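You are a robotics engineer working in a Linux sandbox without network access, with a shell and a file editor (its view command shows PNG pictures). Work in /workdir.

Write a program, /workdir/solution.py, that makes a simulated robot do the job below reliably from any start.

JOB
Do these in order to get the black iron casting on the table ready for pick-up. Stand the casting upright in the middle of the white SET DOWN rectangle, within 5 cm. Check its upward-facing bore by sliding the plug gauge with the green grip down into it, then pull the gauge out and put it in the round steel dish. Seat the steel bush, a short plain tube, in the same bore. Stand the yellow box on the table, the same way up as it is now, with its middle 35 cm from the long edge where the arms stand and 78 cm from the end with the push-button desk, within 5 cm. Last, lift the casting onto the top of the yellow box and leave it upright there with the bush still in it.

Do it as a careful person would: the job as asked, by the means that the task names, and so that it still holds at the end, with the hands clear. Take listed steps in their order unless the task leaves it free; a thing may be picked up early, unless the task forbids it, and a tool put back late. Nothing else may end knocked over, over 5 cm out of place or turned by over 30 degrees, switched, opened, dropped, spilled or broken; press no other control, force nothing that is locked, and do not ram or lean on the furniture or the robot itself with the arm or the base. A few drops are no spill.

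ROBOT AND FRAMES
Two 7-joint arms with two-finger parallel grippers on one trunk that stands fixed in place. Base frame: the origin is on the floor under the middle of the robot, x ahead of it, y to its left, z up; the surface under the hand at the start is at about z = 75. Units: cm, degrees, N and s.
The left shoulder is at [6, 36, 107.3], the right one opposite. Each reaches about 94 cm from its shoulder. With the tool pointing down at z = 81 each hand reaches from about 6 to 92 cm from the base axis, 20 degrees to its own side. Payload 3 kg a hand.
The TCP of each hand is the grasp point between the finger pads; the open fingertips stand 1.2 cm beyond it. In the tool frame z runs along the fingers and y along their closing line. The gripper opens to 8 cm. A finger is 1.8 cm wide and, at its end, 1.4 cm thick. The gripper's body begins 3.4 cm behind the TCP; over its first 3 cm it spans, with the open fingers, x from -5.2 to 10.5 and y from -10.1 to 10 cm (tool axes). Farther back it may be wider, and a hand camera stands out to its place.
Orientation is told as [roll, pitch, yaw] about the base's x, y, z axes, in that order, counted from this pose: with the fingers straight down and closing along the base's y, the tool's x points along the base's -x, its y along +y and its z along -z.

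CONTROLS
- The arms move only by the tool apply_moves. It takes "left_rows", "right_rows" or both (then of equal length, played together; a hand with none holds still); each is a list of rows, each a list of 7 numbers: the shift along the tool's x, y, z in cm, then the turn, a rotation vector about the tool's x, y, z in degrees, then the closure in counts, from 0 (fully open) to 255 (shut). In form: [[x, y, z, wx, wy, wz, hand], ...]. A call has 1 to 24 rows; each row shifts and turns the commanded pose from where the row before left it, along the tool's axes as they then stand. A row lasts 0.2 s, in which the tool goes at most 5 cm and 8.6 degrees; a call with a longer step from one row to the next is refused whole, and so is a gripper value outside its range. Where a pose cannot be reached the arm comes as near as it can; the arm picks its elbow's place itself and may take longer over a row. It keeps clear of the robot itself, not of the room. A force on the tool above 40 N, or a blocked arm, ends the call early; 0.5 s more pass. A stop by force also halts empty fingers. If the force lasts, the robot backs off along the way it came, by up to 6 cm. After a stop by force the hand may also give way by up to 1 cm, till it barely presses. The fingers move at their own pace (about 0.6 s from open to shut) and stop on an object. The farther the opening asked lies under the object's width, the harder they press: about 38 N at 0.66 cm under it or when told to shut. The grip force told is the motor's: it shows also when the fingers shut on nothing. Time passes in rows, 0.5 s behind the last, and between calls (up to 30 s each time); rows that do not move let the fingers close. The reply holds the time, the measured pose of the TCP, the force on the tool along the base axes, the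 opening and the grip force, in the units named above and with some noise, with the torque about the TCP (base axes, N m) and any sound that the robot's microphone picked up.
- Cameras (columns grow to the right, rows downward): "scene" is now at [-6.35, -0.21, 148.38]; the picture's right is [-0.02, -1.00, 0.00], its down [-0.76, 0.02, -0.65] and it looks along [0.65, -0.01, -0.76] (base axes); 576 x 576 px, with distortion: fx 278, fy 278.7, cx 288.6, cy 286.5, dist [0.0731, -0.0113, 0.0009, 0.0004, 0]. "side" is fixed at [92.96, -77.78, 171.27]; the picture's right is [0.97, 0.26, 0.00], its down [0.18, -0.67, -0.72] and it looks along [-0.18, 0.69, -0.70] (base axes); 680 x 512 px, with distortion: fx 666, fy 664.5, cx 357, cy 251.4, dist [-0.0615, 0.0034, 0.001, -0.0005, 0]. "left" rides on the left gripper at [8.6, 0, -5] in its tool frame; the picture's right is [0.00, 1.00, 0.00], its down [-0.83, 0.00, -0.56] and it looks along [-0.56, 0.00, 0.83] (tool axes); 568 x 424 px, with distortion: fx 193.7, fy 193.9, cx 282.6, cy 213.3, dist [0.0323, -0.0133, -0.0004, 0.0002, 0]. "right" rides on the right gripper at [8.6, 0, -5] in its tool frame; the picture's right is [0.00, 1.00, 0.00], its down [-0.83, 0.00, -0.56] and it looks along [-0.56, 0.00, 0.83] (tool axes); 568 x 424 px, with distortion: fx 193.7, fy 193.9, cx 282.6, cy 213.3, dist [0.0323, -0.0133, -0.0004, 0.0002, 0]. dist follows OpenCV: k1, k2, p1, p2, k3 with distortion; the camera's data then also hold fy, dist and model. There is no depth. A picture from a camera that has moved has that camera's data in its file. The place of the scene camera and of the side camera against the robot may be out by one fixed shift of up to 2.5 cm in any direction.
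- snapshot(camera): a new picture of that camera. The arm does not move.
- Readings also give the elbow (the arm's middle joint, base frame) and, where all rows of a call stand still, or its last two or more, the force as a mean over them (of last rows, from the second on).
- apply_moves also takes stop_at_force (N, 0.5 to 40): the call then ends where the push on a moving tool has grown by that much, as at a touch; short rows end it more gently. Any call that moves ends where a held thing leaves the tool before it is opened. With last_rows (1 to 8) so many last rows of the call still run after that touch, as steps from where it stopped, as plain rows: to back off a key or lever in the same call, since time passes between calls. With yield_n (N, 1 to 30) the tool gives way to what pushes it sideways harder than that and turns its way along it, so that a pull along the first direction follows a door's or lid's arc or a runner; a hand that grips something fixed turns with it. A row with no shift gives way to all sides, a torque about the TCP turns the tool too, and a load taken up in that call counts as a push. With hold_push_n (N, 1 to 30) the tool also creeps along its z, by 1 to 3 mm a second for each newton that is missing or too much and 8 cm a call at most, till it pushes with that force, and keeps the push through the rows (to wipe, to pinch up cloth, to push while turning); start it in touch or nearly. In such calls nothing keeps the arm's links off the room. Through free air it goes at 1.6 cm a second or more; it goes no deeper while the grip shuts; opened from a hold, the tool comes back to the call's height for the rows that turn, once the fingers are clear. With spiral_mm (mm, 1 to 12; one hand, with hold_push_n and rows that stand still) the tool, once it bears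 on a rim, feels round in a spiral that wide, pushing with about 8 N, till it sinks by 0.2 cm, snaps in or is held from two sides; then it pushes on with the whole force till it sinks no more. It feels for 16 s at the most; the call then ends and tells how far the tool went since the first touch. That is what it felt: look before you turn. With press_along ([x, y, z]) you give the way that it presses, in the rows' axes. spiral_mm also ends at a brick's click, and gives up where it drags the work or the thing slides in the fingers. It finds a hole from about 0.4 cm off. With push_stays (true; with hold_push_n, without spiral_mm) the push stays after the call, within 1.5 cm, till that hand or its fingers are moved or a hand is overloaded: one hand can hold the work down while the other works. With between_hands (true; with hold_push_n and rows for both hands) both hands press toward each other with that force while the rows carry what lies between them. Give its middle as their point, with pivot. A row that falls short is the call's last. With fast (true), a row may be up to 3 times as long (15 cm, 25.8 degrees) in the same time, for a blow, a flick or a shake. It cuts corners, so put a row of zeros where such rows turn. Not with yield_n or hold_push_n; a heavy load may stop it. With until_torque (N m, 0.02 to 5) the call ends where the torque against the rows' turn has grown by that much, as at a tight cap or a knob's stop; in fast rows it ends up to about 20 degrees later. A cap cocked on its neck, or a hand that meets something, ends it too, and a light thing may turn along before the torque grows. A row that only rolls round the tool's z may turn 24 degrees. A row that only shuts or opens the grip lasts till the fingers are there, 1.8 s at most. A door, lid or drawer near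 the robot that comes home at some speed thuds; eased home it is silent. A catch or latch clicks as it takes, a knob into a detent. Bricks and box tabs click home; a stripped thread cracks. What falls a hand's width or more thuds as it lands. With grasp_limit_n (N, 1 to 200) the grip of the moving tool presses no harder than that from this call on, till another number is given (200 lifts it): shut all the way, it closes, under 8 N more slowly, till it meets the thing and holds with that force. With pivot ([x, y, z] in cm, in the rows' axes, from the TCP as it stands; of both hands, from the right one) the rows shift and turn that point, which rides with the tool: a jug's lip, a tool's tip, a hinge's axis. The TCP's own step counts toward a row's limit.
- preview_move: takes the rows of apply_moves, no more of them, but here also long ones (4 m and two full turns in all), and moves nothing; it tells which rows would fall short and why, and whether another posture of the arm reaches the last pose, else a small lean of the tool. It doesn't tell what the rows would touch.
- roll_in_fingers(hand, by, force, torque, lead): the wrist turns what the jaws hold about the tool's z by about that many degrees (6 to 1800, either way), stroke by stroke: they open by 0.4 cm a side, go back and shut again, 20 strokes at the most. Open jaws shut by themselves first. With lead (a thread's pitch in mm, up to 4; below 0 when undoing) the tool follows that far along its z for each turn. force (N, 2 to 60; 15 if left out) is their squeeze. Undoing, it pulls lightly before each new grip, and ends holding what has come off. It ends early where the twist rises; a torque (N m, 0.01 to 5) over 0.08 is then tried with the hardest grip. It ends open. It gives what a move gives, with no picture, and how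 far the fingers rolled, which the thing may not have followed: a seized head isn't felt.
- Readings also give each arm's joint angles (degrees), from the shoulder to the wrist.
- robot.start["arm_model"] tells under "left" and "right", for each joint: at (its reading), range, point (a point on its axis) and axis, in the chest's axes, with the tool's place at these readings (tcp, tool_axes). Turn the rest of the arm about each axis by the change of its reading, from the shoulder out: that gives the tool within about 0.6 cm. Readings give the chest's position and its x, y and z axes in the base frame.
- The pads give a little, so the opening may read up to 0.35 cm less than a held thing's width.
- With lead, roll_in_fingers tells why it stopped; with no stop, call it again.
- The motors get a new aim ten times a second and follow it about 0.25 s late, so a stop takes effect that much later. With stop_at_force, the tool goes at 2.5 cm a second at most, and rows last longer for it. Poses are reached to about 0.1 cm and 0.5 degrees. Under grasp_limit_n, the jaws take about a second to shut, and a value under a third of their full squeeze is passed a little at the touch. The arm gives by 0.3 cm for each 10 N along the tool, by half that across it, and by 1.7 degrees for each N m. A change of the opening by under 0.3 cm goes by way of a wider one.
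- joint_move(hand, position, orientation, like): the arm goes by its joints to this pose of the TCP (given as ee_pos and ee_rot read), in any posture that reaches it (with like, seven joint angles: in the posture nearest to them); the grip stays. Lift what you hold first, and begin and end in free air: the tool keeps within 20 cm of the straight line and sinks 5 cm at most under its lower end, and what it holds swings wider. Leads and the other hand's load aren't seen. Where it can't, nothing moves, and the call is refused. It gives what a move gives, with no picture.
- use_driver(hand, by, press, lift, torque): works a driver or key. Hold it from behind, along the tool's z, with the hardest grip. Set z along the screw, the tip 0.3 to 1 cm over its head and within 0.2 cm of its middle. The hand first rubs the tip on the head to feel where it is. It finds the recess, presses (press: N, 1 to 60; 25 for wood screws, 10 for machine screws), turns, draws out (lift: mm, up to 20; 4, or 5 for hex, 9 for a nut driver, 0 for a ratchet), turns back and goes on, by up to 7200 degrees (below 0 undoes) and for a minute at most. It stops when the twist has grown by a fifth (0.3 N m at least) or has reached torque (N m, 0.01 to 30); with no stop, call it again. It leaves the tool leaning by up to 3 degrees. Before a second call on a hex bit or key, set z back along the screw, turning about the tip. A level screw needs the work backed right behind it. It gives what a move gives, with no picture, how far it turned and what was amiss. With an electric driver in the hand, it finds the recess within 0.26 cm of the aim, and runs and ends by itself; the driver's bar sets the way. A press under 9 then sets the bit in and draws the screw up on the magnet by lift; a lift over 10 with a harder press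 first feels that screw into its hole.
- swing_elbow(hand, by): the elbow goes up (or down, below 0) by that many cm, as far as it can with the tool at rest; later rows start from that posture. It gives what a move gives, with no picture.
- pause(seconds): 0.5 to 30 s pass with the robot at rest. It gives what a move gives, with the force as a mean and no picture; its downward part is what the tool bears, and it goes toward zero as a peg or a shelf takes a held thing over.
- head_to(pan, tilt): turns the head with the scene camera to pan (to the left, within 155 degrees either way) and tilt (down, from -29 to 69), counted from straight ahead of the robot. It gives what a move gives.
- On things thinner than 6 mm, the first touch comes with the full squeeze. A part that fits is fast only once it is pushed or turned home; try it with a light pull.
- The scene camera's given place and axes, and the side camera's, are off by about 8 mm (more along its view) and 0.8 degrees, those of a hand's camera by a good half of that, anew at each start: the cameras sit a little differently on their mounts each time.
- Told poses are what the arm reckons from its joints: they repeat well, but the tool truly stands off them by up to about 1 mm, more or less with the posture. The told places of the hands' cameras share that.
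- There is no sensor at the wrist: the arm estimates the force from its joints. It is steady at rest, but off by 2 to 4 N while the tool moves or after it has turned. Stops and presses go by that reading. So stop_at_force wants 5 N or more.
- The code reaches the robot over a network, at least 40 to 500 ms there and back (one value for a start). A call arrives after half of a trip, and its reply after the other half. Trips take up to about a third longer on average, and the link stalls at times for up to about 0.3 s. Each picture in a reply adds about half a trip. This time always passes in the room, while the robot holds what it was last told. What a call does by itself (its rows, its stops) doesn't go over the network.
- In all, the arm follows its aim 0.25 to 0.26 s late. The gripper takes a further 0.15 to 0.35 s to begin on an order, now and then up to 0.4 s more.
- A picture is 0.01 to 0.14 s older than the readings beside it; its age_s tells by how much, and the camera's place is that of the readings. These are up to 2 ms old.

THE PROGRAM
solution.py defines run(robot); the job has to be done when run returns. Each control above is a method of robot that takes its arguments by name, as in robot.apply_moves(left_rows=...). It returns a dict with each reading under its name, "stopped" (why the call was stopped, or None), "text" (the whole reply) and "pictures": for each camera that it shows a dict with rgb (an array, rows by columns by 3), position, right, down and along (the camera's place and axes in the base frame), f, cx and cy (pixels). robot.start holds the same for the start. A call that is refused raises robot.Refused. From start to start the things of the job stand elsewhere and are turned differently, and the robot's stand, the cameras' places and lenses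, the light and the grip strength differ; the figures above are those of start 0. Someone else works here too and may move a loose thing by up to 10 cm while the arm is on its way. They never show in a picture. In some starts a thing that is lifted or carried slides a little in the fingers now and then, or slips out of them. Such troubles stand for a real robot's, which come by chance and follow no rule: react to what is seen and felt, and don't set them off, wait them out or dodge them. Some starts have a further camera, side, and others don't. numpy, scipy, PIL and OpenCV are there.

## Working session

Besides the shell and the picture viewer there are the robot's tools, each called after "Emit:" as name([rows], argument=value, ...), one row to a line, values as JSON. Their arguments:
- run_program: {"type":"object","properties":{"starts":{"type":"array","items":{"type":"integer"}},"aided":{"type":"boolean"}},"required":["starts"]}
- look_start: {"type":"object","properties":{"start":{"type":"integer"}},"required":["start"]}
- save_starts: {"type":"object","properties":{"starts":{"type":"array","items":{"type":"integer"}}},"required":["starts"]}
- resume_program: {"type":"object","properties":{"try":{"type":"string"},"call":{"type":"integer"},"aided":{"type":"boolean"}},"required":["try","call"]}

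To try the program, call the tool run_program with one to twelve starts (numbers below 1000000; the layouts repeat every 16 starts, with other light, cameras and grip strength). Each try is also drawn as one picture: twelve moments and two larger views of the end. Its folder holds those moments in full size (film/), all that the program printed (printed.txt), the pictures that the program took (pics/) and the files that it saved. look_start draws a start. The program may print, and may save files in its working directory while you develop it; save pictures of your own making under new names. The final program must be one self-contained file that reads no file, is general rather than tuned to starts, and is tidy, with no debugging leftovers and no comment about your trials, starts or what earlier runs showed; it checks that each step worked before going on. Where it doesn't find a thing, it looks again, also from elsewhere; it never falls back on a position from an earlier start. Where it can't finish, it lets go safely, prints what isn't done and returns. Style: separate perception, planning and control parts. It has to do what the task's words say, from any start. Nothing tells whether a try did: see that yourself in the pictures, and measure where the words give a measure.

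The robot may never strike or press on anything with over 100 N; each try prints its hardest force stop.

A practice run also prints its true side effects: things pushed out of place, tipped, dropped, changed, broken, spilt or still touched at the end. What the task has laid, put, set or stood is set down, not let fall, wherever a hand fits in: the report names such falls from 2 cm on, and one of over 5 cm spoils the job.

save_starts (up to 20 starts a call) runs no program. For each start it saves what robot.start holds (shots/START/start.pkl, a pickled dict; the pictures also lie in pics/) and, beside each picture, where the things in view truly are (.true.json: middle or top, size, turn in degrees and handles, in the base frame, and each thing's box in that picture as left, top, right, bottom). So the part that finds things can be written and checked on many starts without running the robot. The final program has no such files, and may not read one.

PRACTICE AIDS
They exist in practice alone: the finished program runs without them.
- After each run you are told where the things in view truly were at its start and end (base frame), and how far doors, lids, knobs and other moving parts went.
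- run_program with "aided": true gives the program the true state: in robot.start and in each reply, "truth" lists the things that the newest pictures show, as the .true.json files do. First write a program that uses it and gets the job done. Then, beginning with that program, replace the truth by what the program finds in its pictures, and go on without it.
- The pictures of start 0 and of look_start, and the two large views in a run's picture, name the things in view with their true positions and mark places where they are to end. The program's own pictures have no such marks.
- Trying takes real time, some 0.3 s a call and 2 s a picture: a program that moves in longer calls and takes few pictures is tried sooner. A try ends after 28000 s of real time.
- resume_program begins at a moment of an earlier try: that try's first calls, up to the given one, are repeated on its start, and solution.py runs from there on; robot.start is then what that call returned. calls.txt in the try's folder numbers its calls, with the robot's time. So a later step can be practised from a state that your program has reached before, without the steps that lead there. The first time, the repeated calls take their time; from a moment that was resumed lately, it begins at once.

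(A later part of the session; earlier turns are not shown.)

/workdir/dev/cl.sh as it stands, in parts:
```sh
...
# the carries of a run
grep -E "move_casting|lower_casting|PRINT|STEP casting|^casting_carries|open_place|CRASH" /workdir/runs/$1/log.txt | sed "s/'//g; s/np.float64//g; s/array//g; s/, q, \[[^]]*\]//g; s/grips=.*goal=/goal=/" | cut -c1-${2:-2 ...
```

```bash
cd /workdir; cat src/4_job.py
```

```text
# ======================================================================================================
# The job
# ======================================================================================================

# Poses for the survey: x and y from the middle of the rectangle, yaw and tilt.
SURVEY = {"left": [(-14, 3, 70, 0), (-14, 0, 0, -10), (-8, -2, -90, 0), (-5, -5, -165, 0)],
          "right": [(-14, -18, -45, 0), (-16, -22, 10, -5), (-10, -20, 90, 0), (-8, -15, 165, 0)]}
SURVEY_SHIFTS = [(0, 0, 0, 0), (4, -14, -35, 0), (-8, 7, 35, 0)]
HEAD_POSES = [(-15, 55), (10, 48), (25, 42)]
VIEWS = {"box": (30, 22), "gauge": (24, 36)}  # for a close look: the distance, and the least slant from the vertical
HEIGHTS = {"box": BOX_TOP, "casting": BORE_TOP, "dish": DISH_RIM, "gauge": 8.0, "bush": 5.2}
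ATTEMPTS, STEPS = 4, 26


@dataclass
class Lift:
    """The casting in the hands."""
    grips: dict  # for each hand that has it, its pose in the casting's frame
    ends: list  # where it stood and where it goes
    bank: float = 0.0


class Job:
    def __init__(self, robot):
        self.rig = Rig(robot)
        self.eyes = Eyes(self.rig)
        self.places = {}
        self.planner = Planner(self.rig, self.places)
        self.box_goal = None
        self.surveyed = False  # whether the places are fresh from a survey
        self.misses = 0  # how many surveys have missed something
        self.checked = False  # whether the gauge has been down the bore
        self.held = None  # the hold on the peg that is in a hand
        self.unsettled = set()  # the pegs that were picked up and have not been set down by a hand since
        self.lift = None  # while the hands bear the casting
        self.exits = {}  # for each hand that is at a thing: how wide it opens, and its way out from a pose

    # ---- getting about ----

    def confirmed(self, side, ways):
        """The best of some ways that the robot itself finds in reach, or None."""
        return next((way for way in ways[:8] if self.rig.in_reach({side: way.route[1:]})), None)

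    def go(self, side, ways):
        way = self.confirmed(side, ways)
        if way:
            self.rig.travel({side: way.route})
        return way

    def park(self, *sides):
        rig, arms = self.rig, self.planner.arms
        for attempt in range(ATTEMPTS + 2):
            ways = {side: self.planner.ways_to_rest(side) for side in sides
                    if np.abs(rig.joints(side) - arms[side].rest).max() > 10}
            if not ways:
                return
            for side in sorted(ways, key=lambda side: cheapest(ways[side])):
                if self.go(side, ways[side]) or (attempt and rig.pose(side)[2] > CRUISE - 6):
                    if rig.swing(side, PARKED[side], arms[side].rest):
                        break
            else:
                rig.play({side: [drawn_back(rig.pose(side), way) for way in (2, 4, 6)] for side in ways})
        raise Setback("an arm finds no way back to its rest")

    def leave(self):
        """Opens the hands that are at a thing and takes them clear of it."""
        exits, self.exits, self.held = self.exits, {}, None
        if exits:
            self.rig.set_opening(list(exits), max(opening for opening, _ in exits.values()), grasp_limit_n=200)
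            self.rig.travel({side: way_out(self.rig.pose(side)) for side, (_, way_out) in exits.items()},
                            step=2.5, eased=True)

    # ---- looking ----

    def find_area(self):
        """Finds the rectangle roughly, with the head's camera. After a miss, the arms clear its view and it turns."""
        if self.misses:
            self.park(*SIDES)
            self.rig.turn_head(*HEAD_POSES[self.misses % len(HEAD_POSES)])
        area = self.eyes.rough_area()
        if area is None:
            self.misses += 1
            raise Setback("the SET DOWN rectangle is not to be seen")
        return area

    def survey_views(self, side):
        """Pictures of the table from one hand. After a survey that missed something, they are from elsewhere."""
        arm, views = self.planner.arms[side], []
        self.park(*SIDES)
        for dx, dy, yaw, tilt in np.add(SURVEY[side], SURVEY_SHIFTS[self.misses % len(SURVEY_SHIFTS)]):
            out = self.places["area"][:2] + (dx, dy) - arm.shoulder[:2]
            point = arm.shoulder[:2] + out * min(1, 68 / np.linalg.norm(out))
            if self.go(side, self.planner.ways_to(side, arm.pose([*point, CRUISE], yaw, tilt))):
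                views.append(self.eyes.take(side))
        return views

    def close_views(self, name, place, side):
        """Pictures from two sides of a place where a thing may be."""
        point, views, yaw = raised(place, 2 if lying(place) else HEIGHTS[name])[:3], [], None
        self.park(other(side))
        for _ in range(2):
            way = self.go(side, self.planner.viewpoints(side, point, *VIEWS.get(name, (24, 22)), yaw))
            if way:
                views.append(self.eyes.take(side))
                yaw = way.route[-1][3]
        return views

    def seek(self, name, views):
        """Notes the place of a thing. While the views leave a doubt, it adds close ones of where the thing may be."""
        surplus, place = self.eyes.search(name, views, self.places)
        known, looks = self.places.get(name), []
        for suspect in (known, place, self.places["casting"] if name == "bush" else None):
            if surplus < BEYOND_DOUBT and suspect is not None and all(apart(suspect, spot) > 6 for spot, _ in looks):
                looks.append((suspect, self.close_views(name, suspect, "left" if suspect[1] > 0 else "right")))
                views += looks[-1][1]
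                surplus, place = self.eyes.search(name, views, self.places)
        if surplus < 0:
            place = None if known is None else self.eyes.find_again(name, looks[0][1], self.places)
            if place is None or apart(place, known) > 1:
                self.misses += 1
                raise Setback(f"the {name} is not to be seen")
        self.places[name] = place

    def survey(self):
        """Looks over the table with both hands and notes the places of all things."""
        if self.box_goal is None:
            self.places["area"] = self.find_area()
        views = self.survey_views("left") + self.survey_views("right")
        if not views:
            self.misses += 1
            raise Setback("the hands get no view of the table")
        if self.box_goal is None:
            area = self.eyes.calibrate(views, self.places["area"])
            if area is None:
                self.misses += 1
                raise Setback("the hands' cameras do not show the SET DOWN rectangle")
            self.places["area"] = area
            self.box_goal = to_base(self.eyes.table_corner(views, area), (BOX_FROM_EDGE, -BOX_FROM_END, 0))[:2]
        for name in HEIGHTS:
            self.seek(name, views)
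        self.surveyed = True

    def note(self, name, views, may_miss=False):
        place = self.eyes.find_again(name, views, self.places)
        if place is not None:
            self.planner.note(name, place)
        elif not may_miss:
            raise Setback(f"the {name} is not where it was")

    def look(self, name, side):
        self.note(name, self.close_views(name, self.places[name], side))

    def glance(self, name, side):
        """Looks at a thing from where the hand is. Notes its place and tells whether it has stayed there.

        From so near, too little may show of the box to tell; the fingers then feel whether it is there.
        """
        before, view = self.places[name], self.eyes.take(side)
        if self.held:
            view.hide(in_base(self.rig.pose(side), self.held.rims(0.4)))
        self.note(name, [view], may_miss=name == "box")
        place = self.places[name]
        is_round = name not in ("casting", "box") and not lying(place)
        place[3] = before[3] if is_round else wrap(place[3], before[3])
        return np.linalg.norm(place[:3] - before[:3]) < 1.0 and abs(place[3] - before[3]) < (12 if lying(place) else 5)

    # ---- the casting ----

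    def clear_way(self, spots):
        """Puts aside what hinders the casting's way to one of some spots. Returns the carries that nothing blocks."""
        self.park(*SIDES)
        carries = self.planner.workable(spots)
        if carries and carries[0].blockers:
            for name in carries[0].blockers:
                self.put_aside(name, self.planner.places_aside(name, carries[0]))
            self.park(*SIDES)
            carries = self.planner.casting_carries(spots)
        return [carry for carry in carries if not carry.blockers]

    def put_aside(self, name, places):
        for place in places[:6]:
            if name == "box":
                self.look(name, "right")
                return self.draw(name, place)
            self.places["spot"] = place
            if lying(self.places[name]) or self.planner.errands(name, ["spot"]):
                return self.stand(name, "spot")
        raise Setback(f"the {name} is in the way, and there is no place for it")

    def draw_into_the_open(self, spots):
        goal = self.planner.open_place(spots) if self.places["casting"][2] == TABLE else None
        if goal is None:
            raise Setback("the two hands cannot carry the casting there")
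        self.draw("casting", goal)

    def enter_carry(self, carries):
        """Swings the arms to the start of the first carry that the robot finds in reach, and returns it; or None."""
        for carry in carries[:10]:
            routes, order = carry.routes(self.places["casting"]), self.planner.entry_order(carry)
            if order and all(self.rig.swing(side, routes[side][0], carry.postures[side]) for side in order):
                if self.rig.in_reach(routes):
                    return carry
            self.park(*SIDES)
        return None

    def reach_walls(self, carry):
        """Brings the open hands down over the walls. Returns whether the casting has stayed in its place."""
        rig = self.rig
        rig.set_opening(SIDES, WALL_OPENING)
        rig.travel({side: route[:3] for side, route in carry.routes(self.places["casting"]).items()})
        self.exits = dict.fromkeys(SIDES, (WALL_OPENING, lambda pose: [drawn_back(pose, 8)]))
        for height in (HOVER - 4, 0):
            seen = {}
            for side in SIDES:
                if not self.glance("casting", side):
                    return False
                seen[side] = self.places["casting"]
            self.planner.note("casting", (seen["left"] + seen["right"]) / 2)
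            poses = {side: grip_at(seen[side], carry.grips[side]) for side in SIDES}
            rig.travel({side: [np.array([*pose[:2], rig.pose(side)[2], *pose[3:]])] for side, pose in poses.items()})
            self.exits = dict.fromkeys(SIDES, (WALL_OPENING - 0.5, off_wall))
            if rig.feel({side: raised(pose, height) for side, pose in poses.items()}, 9):
                raise Setback("a hand met something on its way down to the casting")
        return True

    def grip_walls(self):
        """Shuts the hands on the walls. Returns whether they are as strong as the carry was planned for."""
        rig, known = self.rig, self.planner.weak
        rig.close_gently(SIDES)
        if not all(rig.holds(side, WALL) for side in SIDES):
            raise Setback("the fingers missed the casting's walls")
        self.planner.weak = known or np.mean([rig.squeeze(side) for side in SIDES]) < WEAK_GRIP
        return self.planner.weak == known

    def carry_casting(self, spots):
        rig = self.rig
        for _ in range(ATTEMPTS + 1):
            carry = self.enter_carry(self.clear_way(spots))
            if carry is None:
                self.draw_into_the_open(spots)
            elif self.reach_walls(carry) and self.grip_walls():
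                break
            self.leave()
        else:
            raise Setback("the two hands do not get at the casting")
        start, goal, bank = self.places["casting"], carry.goal, carry.bank
        self.lift = Lift({side: grip_of(start, rig.pose(side)) for side in SIDES}, [start, goal])
        self.move_casting(start, grounded(bank))
        self.move_casting(raised(start, LIFT_OFF), bank, 0.8)
        if rig.load(SIDES) < 0.6 * CASTING_WEIGHT:
            raise Setback("the casting did not come up")
        for place in (at_height(start, carry.height), at_height(goal, carry.height), raised(goal, 2.8)):
            self.move_casting(place, bank)
        if bank:
            self.move_casting(raised(goal, 1.0), grounded(bank), 0.8)
        self.lower_casting(4.3)
        self.planner.note("casting", goal)
        self.leave()
        self.park(*SIDES)

    def move_casting(self, goal, bank, step=2.4):
        """Takes the held casting straight to a place and a bank, and notes how far it has come."""
        rig, lift, start = self.rig, self.lift, self.places["casting"]
        way = max(np.linalg.norm(goal[:3] - start[:3]) / step, abs(goal[3] - start[3]) / 6, abs(bank - lift.bank) / 5)
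        if way < 0.01:
            return
        stations = [(casting_between(start, goal, share), lift.bank + share * (bank - lift.bank))
                    for share in progress(int(np.ceil(1.5 * way + 0.01)), True)]
        paths = {side: np.array([grip_at(place, banked(grip, roll)) for place, roll in stations])
                 for side, grip in lift.grips.items()}
        stopped = rig.play(paths)
        off = sum(np.linalg.norm(poses - rig.pose(side), axis=1) for side, poses in paths.items())
        place, lift.bank = stations[off.argmin() if stopped else -1]
        self.planner.note("casting", place)
        rig.expect_free(stopped)
        if not all(rig.holds(side, WALL) for side in paths):
            raise Setback("a hand has lost its grip on the casting")

    def lower_casting(self, depth):
        """Lowers the held casting till its weight is off the hands. If banked, it then rolls level on its edge."""
        rig, sides = self.rig, list(self.lift.grips)
        self.move_casting(self.places["casting"], grounded(self.lift.bank))
        height = rig.pose(sides[0])[2]
        rig.feel({side: raised(rig.pose(side), -depth) for side in sides}, 8)
        self.unload(sides)
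        self.planner.note("casting", raised(self.places["casting"], rig.pose(sides[0])[2] - height))
        self.move_casting(self.places["casting"], 0)
        self.unload(sides)
        self.lift = None

    def unload(self, sides):
        for _ in range(28):
            if self.rig.load(sides) < 4 * len(sides):
                return
            self.rig.shift(sides, (0, 0, -0.25), step=0.2)
        raise Setback("the casting found nothing to stand on")

    def rescue_casting(self):
        """Sets the casting down after trouble in the air, at the nearer end of its way, with the hands that have it."""
        rig, lift, here = self.rig, self.lift, self.places["casting"]
< truncated lines 303-306 >
...e(other(*holding)), way) for way in (1, 3, 5, 6)]})
        if ends and rig.load(holding) > 0.75 * CASTING_WEIGHT:
            end = min(ends, key=lambda end: apart(end, here) + 20 * (end[2] > TABLE and len(holding) == 1))
            if apart(end, here) > 1:
                self.move_casting(at_height(end, max(here[2], end[2])), lift.bank)
        if rig.load(holding) > 6 or holding and lift.bank:
            self.lower_casting(here[2] - TABLE + 1.5)
        self.lift = None

    def casting_to_area(self):
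        middle = self.places["area"][:3]
        toward = self.planner.arms["right"].shoulder - middle
        toward = np.array([*toward[:2], 0]) / np.hypot(*toward[:2])
        self.carry_casting([(middle + off * toward, yaw + flip, off / 2 + abs(yaw - 90) / 100)
                            for off in (0, 2.5) for yaw in (60, 90, 120) for flip in (0, 180)])
        self.look("casting", "left")

    def casting_to_box(self):
        box = self.places["box"]
        along = to_base([0, 0, 0, box[3]], (0, 1, 0))
        along = along * np.sign(along @ (self.planner.arms["left"].shoulder - box[:3]))
        top = to_base(box, BOX_TOP_MIDDLE)
        self.carry_casting([(top + off * along, box[3] + 90 + turn + flip, off / 2 + abs(turn) / 30)
                            for off in (0, 2.5) for turn in (0, -30, 30, -60, 60, 90) for flip in (0, 180)])

    # ---- the gauge and the bush ----

    def reach_peg(self, hold, route):
        """Brings the open hand down a route to a peg and shuts it. Returns whether the peg had stayed in its place."""
        rig, name, side, planned = self.rig, hold.name, hold.side, self.places[hold.name]
        opening, clear = hold.width + hold.play, 4.5 if lying(planned) else PEGS[name].pinch + 1.5
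        rig.set_opening([side], opening)
        rig.travel({side: route[:-1]})
        grip = grip_of(planned, route[-1])
        for height in (clear, 0):
            if not self.glance(name, side):
                self.leave()
                return False
            pose = grip_at(self.places[name], grip)
            self.exits = {side: (opening, lambda pose: [raised(pose, HOVER)])}
            if height:
                rig.travel({side: [raised(pose, HOVER), raised(pose, height)]}, step=3)
        rig.travel({side: [raised(pose, clear)]})
        rig.trim(side, raised(pose, clear))
        if rig.feel({side: raised(rig.pose(side), -clear)}, 8):
            raise Setback(f"the hand met something on its way down to the {name}")
        rig.set_opening([side], 0)
        if not rig.holds(side, hold.width):
            raise Setback(f"the fingers missed the {name}")
        self.held, self.exits = hold, {side: (max(hold.width, PEGS[name].width) + 0.9, hold.way_out)}
        self.unsettled.add(name)
        rig.shift([side], (0, 0, 3 if planned[2] == TABLE else 5), step=0.9)
        return True

    def take(self, name, homes):
        """Takes a peg by its top, with the hand that can bring it to these homes. Returns the hold on it."""
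        for _ in range(ATTEMPTS):
            if self.held:
                break
            self.park(*SIDES)
            if lying(self.places[name]):
                self.set_upright(name)
                continue
            for errand in self.planner.errands(name, homes):
                if self.rig.in_reach({errand.hold.side: [pose for way in errand.ways for pose in way.route[1:]]}):
                    self.reach_peg(errand.hold, errand.ways[0].route)
                    break
            else:
                raise Setback(f"no hand can take the {name} where it has to go")
        if not self.held:
            raise Setback(f"the {name} does not stay in its place")
        return self.held

    def set_upright(self, name):
        spot = self.places.get("spot")
        plan = self.planner.righting(name)
        if plan:
            hold, way, self.places["spot"] = plan
            if self.reach_peg(hold, way.route):
                self.stand(name, "spot")
        else:
            self.lay_in_the_open(name)
        if spot is not None:
            self.places["spot"] = spot

    def lay_in_the_open(self, name):
        rig, plan = self.rig, self.planner.clearing(name)
        if not plan:
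            raise Setback(f"the {name} lies where no hand can pick it up")
        hold, way, onward = plan
        if self.reach_peg(hold, way.route):
            rig.travel({hold.side: onward.route[1:]}, step=3, eased=True)
            rig.feel({hold.side: raised(onward.route[-1], -1.2)}, 5, step=0.2)
            self.leave()
            self.places[name][:3] = *onward.route[-1][:2], TABLE
            self.survey()

    def bring(self, home):
        """Brings the held peg to the entry of a home. Returns the lowest pose that the hand can have in there."""
        rig, hold = self.rig, self.held
        for _ in range(ATTEMPTS):
            way = self.confirmed(hold.side, self.planner.bring_peg(hold, home))
            if not way:
                self.planner.failures.append((hold.name, hold.side))
                raise Setback(f"the hand cannot bring the {hold.name} to the {home}")
            rig.travel({hold.side: way.route[:4]}, step=4, eased=True)
            if not rig.holds(hold.side, hold.width):
                raise Setback(f"the {hold.name} has slipped out")
            if home == "spot" or self.glance(home, hold.side):
                entry = np.array([*self.places[home][:2], *way.route[3][2:]])
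                rig.travel({hold.side: [entry]})
                rig.trim(hold.side, entry, hold.height)
                return raised(entry, hold.lowest(home) - ENTRIES[home])
        raise Setback(f"the {home} does not stay in its place")

    def slide_into_bore(self):
        """Slides the held peg down the bore, to the bottom or as far as the fingers can go with it.

        Where it stands on the rim, or leans and binds, the hand feels round for the bore's axis.
        """
        rig, hold, side = self.rig, self.held, self.held.side
        lowest = self.bring("casting")
        rim, left = BORE_TOP - hold.lowest("casting"), np.inf  # heights over the lowest pose
        rig.travel({side: [at_height(rig.pose(side), lowest[2] + rim + 1.2)]}, step=1)
        for _ in range(2 * ATTEMPTS):
            rig.feel({side: at_height(rig.pose(side), lowest[2] - (0.6 if hold.name == "gauge" else 0))}, 9, step=0.2)
            before, left = left, rig.measured(side)[0][2] - lowest[2]
            if left > rim - 0.5 or left > max(0.4, before - 0.2):
                rig.search_hole(side)
                left = rig.measured(side)[0][2] - lowest[2]
            if left < 0.4 or before - 0.1 < left < 1.2:
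                break
        if left > 1.2 or apart(rig.pose(side), lowest) > 1.5 or not rig.holds(side, hold.width):
            raise Setback(f"the {hold.name} did not go down into the bore")

    def reach_sunk_bush(self):
        """Brings a hand over the bush where it is too far down the bore to be taken. Returns the hold it would have."""
        self.park(*SIDES)
        for hold in (Hold.by_top("bush", side, 0) for side in SIDES):
            if self.go(hold.side, self.planner.take_peg(hold, 5)):
                return hold
        raise Setback("no hand reaches the bush in the bore")

    def push_home(self, hold):
        """Lets the bush go in the bore and pushes on it with the shut fingers, which feel how high it stands."""
        rig, side = self.rig, hold.side
        seated = at_height(rig.pose(side), self.places["casting"][2] + BORE_BOTTOM + hold.height + PEGS["bush"].pinch)
        self.held, self.exits = None, {side: (0, lambda pose: [raised(pose, HOVER)])}
        rig.set_opening([side], hold.width + 0.9)
        rig.travel({side: [raised(seated, 2.5)]}, step=2)
        rig.set_opening([side], 0)
        if not rig.feel({side: raised(seated, -0.8)}, 9, step=0.2) or rig.measured(side)[0][2] > seated[2] + 0.4:
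            raise Setback("the bush is not at the bottom of the bore")

    def let_go(self, name, home):
        self.leave()
        self.unsettled.discard(name)
        self.places[name] = raised(self.places[home], SEATS[home])

    def stand(self, name, home):
        """Stands a peg in the dish or on a spot of the table."""
        hold = self.take(name, [home])
        lowest = self.bring(home)
        if not self.rig.feel({hold.side: at_height(self.rig.pose(hold.side), lowest[2] - 1.2)}, 6, step=0.3):
            raise Setback(f"the {name} found nothing to stand on")
        self.let_go(name, home)
        self.look(name, hold.side)

    def check_bore(self):
        hold = self.take("gauge", ["casting", "dish"])
        self.slide_into_bore()
        self.rig.shift([hold.side], (0, 0, 5), step=0.9)
        self.checked = True

    def gauge_to_dish(self):
        if self.is_in("gauge", "dish") and lying(self.places["gauge"]) and not self.planner.righting("gauge"):
            self.unsettled.discard("gauge")
        else:
            self.stand("gauge", "dish")

    def seat_bush(self):
        if self.is_in("bush", "casting") and self.places["bush"][2] < self.places["casting"][2] + BORE_TOP / 2:
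            hold = self.reach_sunk_bush()
        else:
            hold = self.take("bush", ["casting"])
            self.slide_into_bore()
        self.push_home(hold)
        self.let_go("bush", "casting")

    # ---- drawing things over the table ----

    def reach_pinch(self, name, goal):
        """Brings an open hand near a pinch for drawing a thing to a place. Returns the hand, its grip and the width."""
        for _ in range(ATTEMPTS):
            self.park(*SIDES)
            for way, side, grip, width in self.planner.slides(name, goal)[:8]:
                if self.confirmed(side, [way]):
                    break
            else:
                raise Setback(f"no hand can get hold of the {name}")
            self.rig.set_opening([side], PINCH_OPENINGS[name])
            self.rig.travel({side: way.route[:4]})
            if self.glance(name, side):
                return side, grip, width
            if name == "casting":
                raise Setback("the casting is not where it was")
        raise Setback(f"the {name} does not stay in its place")

    def draw(self, name, goal):
        """Draws the box or the casting over the table with one hand."""
        rig = self.rig
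        side, grip, width = self.reach_pinch(name, goal)
        hover, pose, *along, _ = drawing_route(name, grip, self.places[name], goal, rig.pose(side)[3])
        rig.travel({side: [hover, drawn_back(pose, 4.5)]}, step=3)
        self.exits = {side: (PINCH_OPENINGS[name], lambda pose: [drawn_back(pose, HOVER)])}
        if rig.feel({side: pose}, 7):
            raise Setback(f"the hand met something on its way to the {name}")
        rig.set_opening([side], 0)
        if not rig.holds(side, width):
            raise Setback(f"the fingers missed the {name}")
        rig.travel({side: along}, step=1.5, turn=3, eased=True)
        self.planner.note(name, np.array([*goal[:2], TABLE, self.places[name][3] + along[-1][3] - pose[3]]))
        self.leave()
        self.park(*SIDES)
        self.look(name, "right" if name == "box" else side)

    def move_box(self):
        self.park(*SIDES)
        self.look("box", "right")
        self.draw("box", self.box_goal)

    # ---- the whole ----

    def is_in(self, name, home):
        return apart(self.places[name], self.places[home]) < (5.5 if home == "dish" else 1.2)

    def was_put_in(self, name, home):
        return self.is_in(name, home) and name not in self.unsettled

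    def undone(self):
        """The steps that the known places still call for, in their order, each with what it is for."""
        middle, box = to_base(self.places["casting"], CASTING_MIDDLE), self.places["box"]
        on_box = middle[2] > TABLE + BOX_TOP / 2
        box_off = apart(box, self.box_goal) > TOLERANCE - 1.5
        calls = [
            (on_box and box_off or not self.checked and apart(middle, self.places["area"]) > TOLERANCE - 1,
             self.casting_to_area, "standing the casting in the rectangle"),
            (not self.checked, self.check_bore, "checking the bore"),
            (not self.was_put_in("gauge", "dish"), self.gauge_to_dish, "putting the gauge in the dish"),
            (not self.was_put_in("bush", "casting"), self.seat_bush, "seating the bush"),
            (box_off, self.move_box, "standing the box in its place"),
            (not on_box, self.casting_to_box, "lifting the casting onto the box")]
        return [(step, purpose) for called, step, purpose in calls if called]

    def free_hands(self):
        """Sets down what the hands hold and takes them clear."""
        rig, hold = self.rig, self.held
        if self.lift:
            self.rescue_casting()
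        if hold and not rig.holds(hold.side, hold.width):
            self.places[hold.name] = np.array([*rig.pose(hold.side)[:2], TABLE, 0])
        elif hold:
            rig.shift([hold.side], (0, 0, max(0, TABLE + 6 + hold.height - rig.pose(hold.side)[2])), step=0.9)
            for _, self.places["spot"] in self.planner.free_places(hold.name, self.places[hold.name]):
                if self.planner.bring_peg(hold, "spot"):
                    return self.stand(hold.name, "spot")
            rig.feel({hold.side: at_height(rig.pose(hold.side), TABLE + hold.height - 1)}, 6)
        self.leave()

    def advance(self, troubled):
        """Takes the next step, after trouble from a fresh start. Returns whether all is done and has been seen so."""
        if troubled:
            self.free_hands()
        if troubled or not self.places:
            self.survey()
        if self.undone():
            self.undone()[0][0]()
            self.surveyed = False
            return False
        if not self.surveyed:
            self.survey()
        self.park(*SIDES)
        return not self.undone()

    def give_up(self):
        for _ in range(ATTEMPTS):
            if self.attempt(self.free_hands) is not None and self.attempt(self.park, *SIDES) is not None:
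                break
        if all(name in self.places for name in HEIGHTS):
            print("Not done:", "; ".join([purpose for _, purpose in self.undone()] or ["the last look at the result"]))
        else:
            print("Not done: the whole job, as its things were not all found")

    def attempt(self, step, *arguments):
        """What a step returns, as a truth value, or None if it met with a setback."""
        try:
            return bool(step(*arguments))
        except (Setback, self.rig.robot.Refused) as setback:
            print("Setback:", str(setback).split("\n")[0][:120])
            return None

    def do(self):
        done = False
        for _ in range(STEPS):
            done = self.attempt(self.advance, done is None)
            if done:
                return print("The job is done.")
        self.give_up()


def run(robot):
    Job(robot).do()
```

```bash
cd /workdir; ls runs/048_start111; grep -n "PRINT Setback" runs/048_start110/log.txt | cut -c1-200; grep -n -B6 -A2 "fell short\|falls short" runs/048_start110/log.txt | sed "s/'//g; s/np.float64//g; s/array//g" | cut -c1-360 | head -50
```

```text
calls.txt
film
film.png
log.txt
pics
printed.txt
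shots.pkl
solution.py
106:PRINT Setback: stopped in row 17 (left hand): the held thing left the tool; the commanded pose is now the measured one
161:PRINT Setback: stopped in row 1 (left hand): the held thing left the tool; the commanded pose is now the measured one
219:PRINT Setback: the right hand fell short
222:PRINT Setback: the right hand fell short
227:PRINT Setback: stopped in row 8 (right hand): the held thing left the tool; the commanded pose is now the measured one
334:PRINT Setback: stopped in row 7 (left hand): the held thing left the tool; the commanded pose is now the measured one
211-   t418 feel (r, [46.82, 22.24, 76.74], [118.0, 12.0, 0.0], F, [-1, 0, 0], w, 4.2, 0, q, [41, 52, 14, 90, 1, 34, -68]) 
212-   t420 set_opening (r, [46.82, 22.23, 76.73], [118.0, 12.0, 0.0], F, [1, -1, 0], w, 1.65, 24, q, [41, 52, 14, 90, 0, 35, -69]) 
213-   t422 travel (r, [46.84, 22.22, 79.68], [118.0, 12.0, 0.0], F, [-1, 1, -4], w, 1.65, 24, q, [41, 49, 15, 91, 1, 37, -68]) 
214-confirmed [right] -> (2.8, [([ 46.81,  22.7 ,  83.8 , 195.  , -78.  ,   0.  ]), ([ 46.81,  22.7 ,  83.8 , 195.  , -78.  ,   0.  ]), ([ 46.81,  22.7 ,  80.8 , 195.  , -78.  ,   0.  ]), ([ 42.09,  21.44,  81.84, 195.  , -78.  ,   0.  ])]) (0.0s)
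215-PRINT   POSTURE t427 gauge_to_dish right [  90   50  -30  102 -108   44  -21] [ 48  46   9  86 -13  50 -68]
216-   t427 travel (r, [46.8, 22.35, 83.81], [195.0, -78.0, 0.0], F, [-1, 0, -4], w, 1.65, 25, q, [48, 46, 9, 86, -13, 50, -68]) 
217:   t428 travel (r, [43.74, 18.75, 81.42], [195.0, -78.0, 0.0], F, [-1, 3, -3], w, 1.65, 24, q, [48, 41, 9, 99, -14, 42, -66]) the right hand fell short
218-PRINT   STOP t428 gauge_to_dish
219:PRINT Setback: the right hand fell short
220:   t430 travel (r, [45.58, 16.57, 82.21], [195.0, -78.0, 0.0], F, [-2, 0, -5], w, 1.65, 24, q, [45, 39, 9, 101, -13, 42, -68]) the right hand fell short
221-PRINT   STOP t430 gauge_to_dish
222:PRINT Setback: the right hand fell short
223-PRINT   NOREACH gauge_to_dish
224-confirmed [right] -> (8.2, [([ 46.59,  22.7 , 104.9 , 210.  , -78.  ,   0.  ]), ([ 46.59,  22.7 ,  83.8 , 210.  , -78.  ,   0.  ]), ([ 46.59,  22.7 ,  80.8 , 210.  , -78.  ,   0.  ]), ([ 42.36,  20.26,  81.84, 210.  , -78.  ,   0.  ])]) (0.0s)
```

```bash
cd /workdir; cat src/3_control.py
```

```text
# ======================================================================================================
# Control
# ======================================================================================================

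FULL_OPENING = 8.0


class Rig:
    """The robot's arms, hands and cameras, with the poses that the arms were last told."""

    def __init__(self, robot):
        self.robot, self.readings = robot, robot.start
        self.aim = {side: self.measured(side) for side in SIDES}
        self.yaw = {side: self.readings[side + "_ee_rot"][2] for side in SIDES}
        self.closure = dict.fromkeys(SIDES, 0)

    # ---- readings ----

    def measured(self, side):
        turn = Rotation.from_euler("xyz", self.readings[side + "_ee_rot"], degrees=True).as_matrix()
        return np.array(self.readings[side + "_ee_pos"], float), turn @ np.diag([-1.0, 1.0, -1.0])

    def pose(self, side):
        return pose_with(*self.aim[side], self.yaw[side])

    def joints(self, side):
        return np.array(self.readings[side + "_joint angles"], float)

    def opening(self, side):
        return self.readings[side + "_gripper_width"]

    def load(self, sides):
        """The weight that these hands bear."""
        return -sum(self.readings[side + "_wrist_force"][2] for side in sides)

    def squeeze(self, side):
        return self.readings[side + "_finger_force"]

    def holds(self, side, width):
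        """Whether the fingers press on something of about this width."""
        return abs(self.opening(side) - width) < 0.45 and self.squeeze(side) > 8

    def picture(self, camera):
        return self.robot.snapshot(camera=camera)["pictures"][camera]

    # ---- motion ----

    def turn_head(self, pan, tilt):
        self.readings = self.robot.head_to(pan=pan, tilt=tilt)

    def _rows(self, side, poses):
        point, axes = self.aim[side]
        rows = []
        for pose in poses:
            turned = attitude(pose)
            row = [*axes.T @ (pose[:3] - point), *Rotation.from_matrix(axes.T @ turned).as_rotvec(degrees=True)]
            rows.append([float(value) for value in row] + [self.closure[side]])
            point, axes = pose[:3], turned
        return rows

    def play(self, paths, **options):
        """Moves hands through poses, one a row. Returns why they stopped on the way, or None."""
        for first in range(0, len(next(iter(paths.values()))), 24):
            part = {side: np.asarray(poses)[first:first + 24] for side, poses in paths.items()}
            rows = {side + "_rows": self._rows(side, poses) for side, poses in part.items()}
            self.readings = self.robot.apply_moves(**rows, **options)
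            stopped = self.readings["stopped"]
            for side, poses in part.items():
                point, axes = self.measured(side)
                self.aim[side], self.yaw[side] = (poses[-1, :3], attitude(poses[-1])), poses[-1, 3]
                if "hold_push_n" in options or "now the measured one" in self.readings["text"]:
                    self.aim[side] = point, axes
                    self.yaw[side] = poses[np.linalg.norm(attitude(poses) - axes, axis=(1, 2)).argmin(), 3]
                elif stopped:
                    self.aim[side] = point, self.aim[side][1]
                elif np.linalg.norm(point - poses[-1, :3]) > 1.5:
                    stopped = f"the {side} hand fell short"
            if stopped:
                return stopped
        return None

    def _leg(self, starts, goals, step, turn, eased):
        count = max(max(np.linalg.norm(goals[side][:3] - starts[side][:3]) / step,
                        np.linalg.norm(goals[side][3:] - starts[side][3:]) / turn) for side in goals)
        shares = progress(int(np.ceil(count * (1.55 if eased else 1) + 1e-6)), eased)
        return {side: starts[side] + (goals[side] - starts[side]) * shares[:, None] for side in goals}

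    def travel(self, routes, step=4.5, turn=7.5, eased=False):
        """Moves through waypoints in free air."""
        starts, legs = {side: self.pose(side) for side in routes}, []
        for poses in zip(*routes.values()):
            goals = dict(zip(routes, poses))
            if any(np.abs(goals[side] - starts[side]).max() > 0.02 for side in goals):
                legs.append(self._leg(starts, goals, step, turn, eased))
                starts = goals
        if legs:
            self.expect_free(self.play({side: np.vstack([leg[side] for leg in legs]) for side in routes}))

    @staticmethod
    def expect_free(stopped):
        if stopped:
            raise Setback(stopped)

    def shift(self, sides, by, **how):
        self.travel({side: [shifted(self.pose(side), by)] for side in sides}, **how)

    def feel(self, goals, force, step=0.5):
        """Moves slowly and straight to poses. Returns whether a hand met something on the way."""
        starts = {side: self.pose(side) for side in goals}
        stopped = self.play(self._leg(starts, goals, step, 2.0, False), stop_at_force=force)
        if stopped and "force on the tool" not in stopped:
            raise Setback(stopped)
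        return stopped is not None

    def trim(self, side, pose, reach=0.0):
        """Takes out the level error of the point that hangs this far under the TCP, as the readings tell it."""
        point, axes = self.measured(side)
        down = np.array([0, 0, -reach])
        error = pose[:3] + down - (point + axes @ attitude(pose).T @ down)
        if np.hypot(*error[:2]) > 0.03:
            self.shift([side], (error[0], error[1], 0))

    def set_opening(self, sides, width, rows=5, **options):
        for side in sides:
            self.closure[side] = int(round(255 * (1 - width / FULL_OPENING)))
        self.expect_free(self.play({side: [self.pose(side)] * rows for side in sides}, **options))

    def close_gently(self, sides):
        """Shuts the fingers slowly on something heavy, and lets the hands go to where it centres them."""
        for limit in (7, 200):
            self.set_opening(sides, 0, rows=8, grasp_limit_n=limit)
            centred = {}
            for side in sides:
                across, off = self.aim[side][1][:, 1], self.measured(side)[0] - self.aim[side][0]
                centred[side] = [shifted(self.pose(side), across * (across @ off))]
            self.travel(centred)

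    def search_hole(self, side, force=8, spiral=5):
        """Presses straight down and feels round till what the hand holds sinks into a hole."""
        pose = self.pose(side)
        down = [float(value) for value in -attitude(pose)[2]]
        stopped = self.play({side: [pose] * 12}, hold_push_n=force, spiral_mm=spiral, press_along=down)
        if stopped and "left the tool" in stopped:
            raise Setback(stopped)

    def swing(self, side, pose, posture):
        """Goes by the joints to a pose, in a posture. Returns whether the robot found a way."""
        try:
            self.readings = self.robot.joint_move(
                hand=side, position=[float(value) for value in pose[:3]],
                orientation=[0.0, float(-pose[4]), float(wrap(pose[3]))], like=[float(angle) for angle in posture])
        except self.robot.Refused:
            return False
        self.aim[side], self.yaw[side] = (pose[:3], attitude(pose)), pose[3]
        if self.readings["stopped"]:
            self.aim[side] = self.measured(side)
            raise Setback(self.readings["stopped"])
        return True

    def in_reach(self, routes):
        """Asks the robot whether its arms can follow these waypoints without meeting each other."""
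        routes = {side: np.array([self.pose(side), *route]) for side, route in routes.items()}
        counts = 1 + np.max([np.abs(np.diff(route[:, 3])) for route in routes.values()], 0).astype(int) // 100
        rows = {side + "_rows": self._rows(side, subdivide(route[None], counts)[0]) for side, route in routes.items()}
        return "fall short" not in self.robot.preview_move(**rows)["text"]


def progress(count, eased):
    """The shares of a way that are done after each of so many rows."""
    share = np.linspace(0, 1, count + 1)[1:]
    return share * share * (3 - 2 * share) if eased else share
```

```bash
cd /workdir; sed -n 196,240p runs/048_start110/log.txt | sed "s/'//g; s/np.float64//g; s/array//g" | cut -c1-420; grep -n -E "^ *(19[0-9]|2[0-9][0-9])" runs/048_start110/calls.txt | head -5; head -3 runs/048_start110/calls.txt | cut -c1-300
```

```text
likeliest [gauge, lying gauge] -> (1.43, ([ 46.81,  22.7 ,  75.  , 475.47,  90.  ])) (21.5s)
likeliest [bush, bush] -> (1.26, ([68.75, -2.26, 75.  ,  0.  ])) (1.9s)
survey [] -> None (33.9s)
STEP gauge_to_dish
confirmed [right] -> (0.3, [([ 42., -44., 113.,  40.,   0.,   0.]), ([ 42., -44., 113.,  40.,   0.,   0.])]) (0.0s)
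   t401 travel (r, [42.01, -43.98, 112.97], [40.0, 0.0, 0.0], F, [1, 3, 1], w, 3.29, 0, q, [9, -36, -18, 143, -11, 72, -43]) 
   t403 swing right [ 42. -44. 113.  40.   0.   0.] [  9 -36 -18 143 -11  72 -43] -> [  1 -35 -12 143  -7  72 -46] 1.3s
righting [gauge] -> (Hold(name=gauge, side=right, tilt=-78, height=5.8, width=1.8, play=2.4), (12.715897191591953), ([ 47.07,  22.16,  76.71, 115.47,  12.  ,   0.  ]), ([ 46.81,  22.7 ,  75.  , 475.47])) (0.5s)
   t405 set_opening (r, [42.0, -44.0, 112.97], [40.0, 0.0, 0.0], F, [0, 2, 0], w, 4.2, 0, q, [2, -35, -12, 143, -7, 72, -46]) 
   t410 travel (r, [47.02, 22.16, 85.74], [115.0, 12.0, 0.0], F, [-1, 0, -2], w, 4.2, 0, q, [40, 42, 16, 92, 1, 41, -65]) 
likeliest [gauge, lying gauge] -> (0.6, ([ 46.73,  22.69,  75.  , 476.04,  90.  ])) (0.4s)
   t412 travel (r, [46.99, 22.16, 81.17], [116.0, 12.0, 0.0], F, [-2, 0, 0], w, 4.2, 0, q, [41, 47, 14, 92, 2, 37, -67]) 
likeliest [gauge, lying gauge] -> (0.51, ([ 46.59,  22.7 ,  75.  , 477.86,  90.  ])) (0.5s)
   t414 travel (r, [46.91, 22.13, 81.17], [118.0, 12.0, 0.0], F, [0, 0, -2], w, 4.2, 0, q, [41, 47, 14, 92, 1, 38, -68]) 
   t415 travel (r, [46.85, 22.2, 81.16], [118.0, 12.0, 0.0], F, [0, 0, -2], w, 4.2, 0, q, [41, 47, 14, 92, 1, 38, -68]) 
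   t418 feel (r, [46.82, 22.24, 76.74], [118.0, 12.0, 0.0], F, [-1, 0, 0], w, 4.2, 0, q, [41, 52, 14, 90, 1, 34, -68]) 
   t420 set_opening (r, [46.82, 22.23, 76.73], [118.0, 12.0, 0.0], F, [1, -1, 0], w, 1.65, 24, q, [41, 52, 14, 90, 0, 35, -69]) 
   t422 travel (r, [46.84, 22.22, 79.68], [118.0, 12.0, 0.0], F, [-1, 1, -4], w, 1.65, 24, q, [41, 49, 15, 91, 1, 37, -68]) 
confirmed [right] -> (2.8, [([ 46.81,  22.7 ,  83.8 , 195.  , -78.  ,   0.  ]), ([ 46.81,  22.7 ,  83.8 , 195.  , -78.  ,   0.  ]), ([ 46.81,  22.7 ,  80.8 , 195.  , -78.  ,   0.  ]), ([ 42.09,  21.44,  81.84, 195.  , -78.  ,   0.  ])]) (0.0s)
PRINT   POSTURE t427 gauge_to_dish right [  90   50  -30  102 -108   44  -21] [ 48  46   9  86 -13  50 -68]
   t427 travel (r, [46.8, 22.35, 83.81], [195.0, -78.0, 0.0], F, [-1, 0, -4], w, 1.65, 25, q, [48, 46, 9, 86, -13, 50, -68]) 
   t428 travel (r, [43.74, 18.75, 81.42], [195.0, -78.0, 0.0], F, [-1, 3, -3], w, 1.65, 24, q, [48, 41, 9, 99, -14, 42, -66]) the right hand fell short
PRINT   STOP t428 gauge_to_dish
PRINT Setback: the right hand fell short
   t430 travel (r, [45.58, 16.57, 82.21], [195.0, -78.0, 0.0], F, [-2, 0, -5], w, 1.65, 24, q, [45, 39, 9, 101, -13, 42, -68]) the right hand fell short
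PRINT   STOP t430 gauge_to_dish
PRINT Setback: the right hand fell short
PRINT   NOREACH gauge_to_dish
confirmed [right] -> (8.2, [([ 46.59,  22.7 , 104.9 , 210.  , -78.  ,   0.  ]), ([ 46.59,  22.7 ,  83.8 , 210.  , -78.  ,   0.  ]), ([ 46.59,  22.7 ,  80.8 , 210.  , -78.  ,   0.  ]), ([ 42.36,  20.26,  81.84, 210.  , -78.  ,   0.  ])]) (0.0s)
   t434 travel (r, [54.89, 5.63, 85.98], [131.0, -3.0, -0.0], F, [-1, 0, -1], w, 0.0, 19, q, [34, 32, 7, 106, -11, 42, -82]) stopped in row 8 (right hand): the held thing left the tool; the commanded pose is now the measured one
PRINT   STOP t434 gauge_to_dish
PRINT Setback: stopped in row 8 (right hand): the held thing left the tool; the commanded pose is now the measured one
   t436 set_opening (r, [54.78, 5.82, 85.98], [131.0, -3.0, -0.0], F, [-1, 0, 0], w, 4.17, 0, q, [34, 32, 7, 106, -11, 42, -82]) 
   t438 travel (r, [54.55, 5.99, 96.99], [131.0, -3.0, -0.0], F, [2, 1, -2], w, 4.17, 0, q, [33, 22, 10, 104, -8, 54, -84]) 
STEP survey
confirmed [right] -> (0.2, [([ 42., -44., 113.,  40.,   0.,   0.]), ([ 42., -44., 113.,  40.,   0.,   0.])]) (0.0s)
   t443 travel (r, [42.0, -43.96, 113.0], [40.0, 0.0, 0.0], F, [0, 4, 4], w, 4.17, 0, q, [2, -35, -13, 143, -7, 72, -46]) 
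   t444 swing right [ 42. -44. 113.  40.   0.   0.] [  2 -35 -13 143  -7  72 -46] -> [  2 -35 -12 143  -8  72 -46] 1.1s
confirmed [left] -> (0.6, [([ 47.06,  19.99, 107.  ,  70.  ,   0.  ,   0.  ]), ([ 47.06,  19.99, 107.  ,  70.  ,   0.  ,   0.  ])]) (0.0s)
   t448 travel (l, [46.99, 19.94, 106.9], [70.0, 0.0, 0.0], F, [-3, 2, 4], w, 4.13, 0, q, [-6, -20, 26, 139, 10, 60, 83]) 
confirmed [left] -> (0.3, [([ 47.06,  16.99, 107.  ,   0.  , -10.  ,   0.  ]), ([ 47.06,  16.99, 107.  ,   0.  , -10.  ,   0.  ])]) (0.0s)
   t452 travel (l, [47.08, 16.94, 106.95], [0.0, -10.0, 0.0], F, [-1, 2, 1], w, 4.13, 0, q, [4, -12, 19, 129, 8, 71, 18]) 
confirmed [left] -> (0.5, [([ 53.06,  14.99, 107.  , -90.  ,   0.  ,   0.  ]), ([ 53.06,  14.99, 107.  , -90.  ,   0.  ,   0.  ])]) (0.0s)
   t457 travel (l, [53.03, 14.98, 106.96], [-90.0, 0.0, 0.0], F, [0, 0, -1], w, 4.13, 0, q, [10, -5, 14, 125, 2, 60, -67]) 
confirmed [left] -> (0.3, [([  56.06,   11.99,  107.  , -165.  ,    0.  ,    0.  ]), ([  56.06,   11.99,  107.  , -165.  ,    0.  ,    0.  ])]) (0.0s)
190:190 362.2 s apply_moves
191:191 362.6 s snapshot
192:192 363.3 s preview_move
193:193 366.9 s apply_moves
194:194 367.2 s snapshot
1 0.3 s snapshot
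2 1.3 s preview_move
3 3.5 s apply_moves
```

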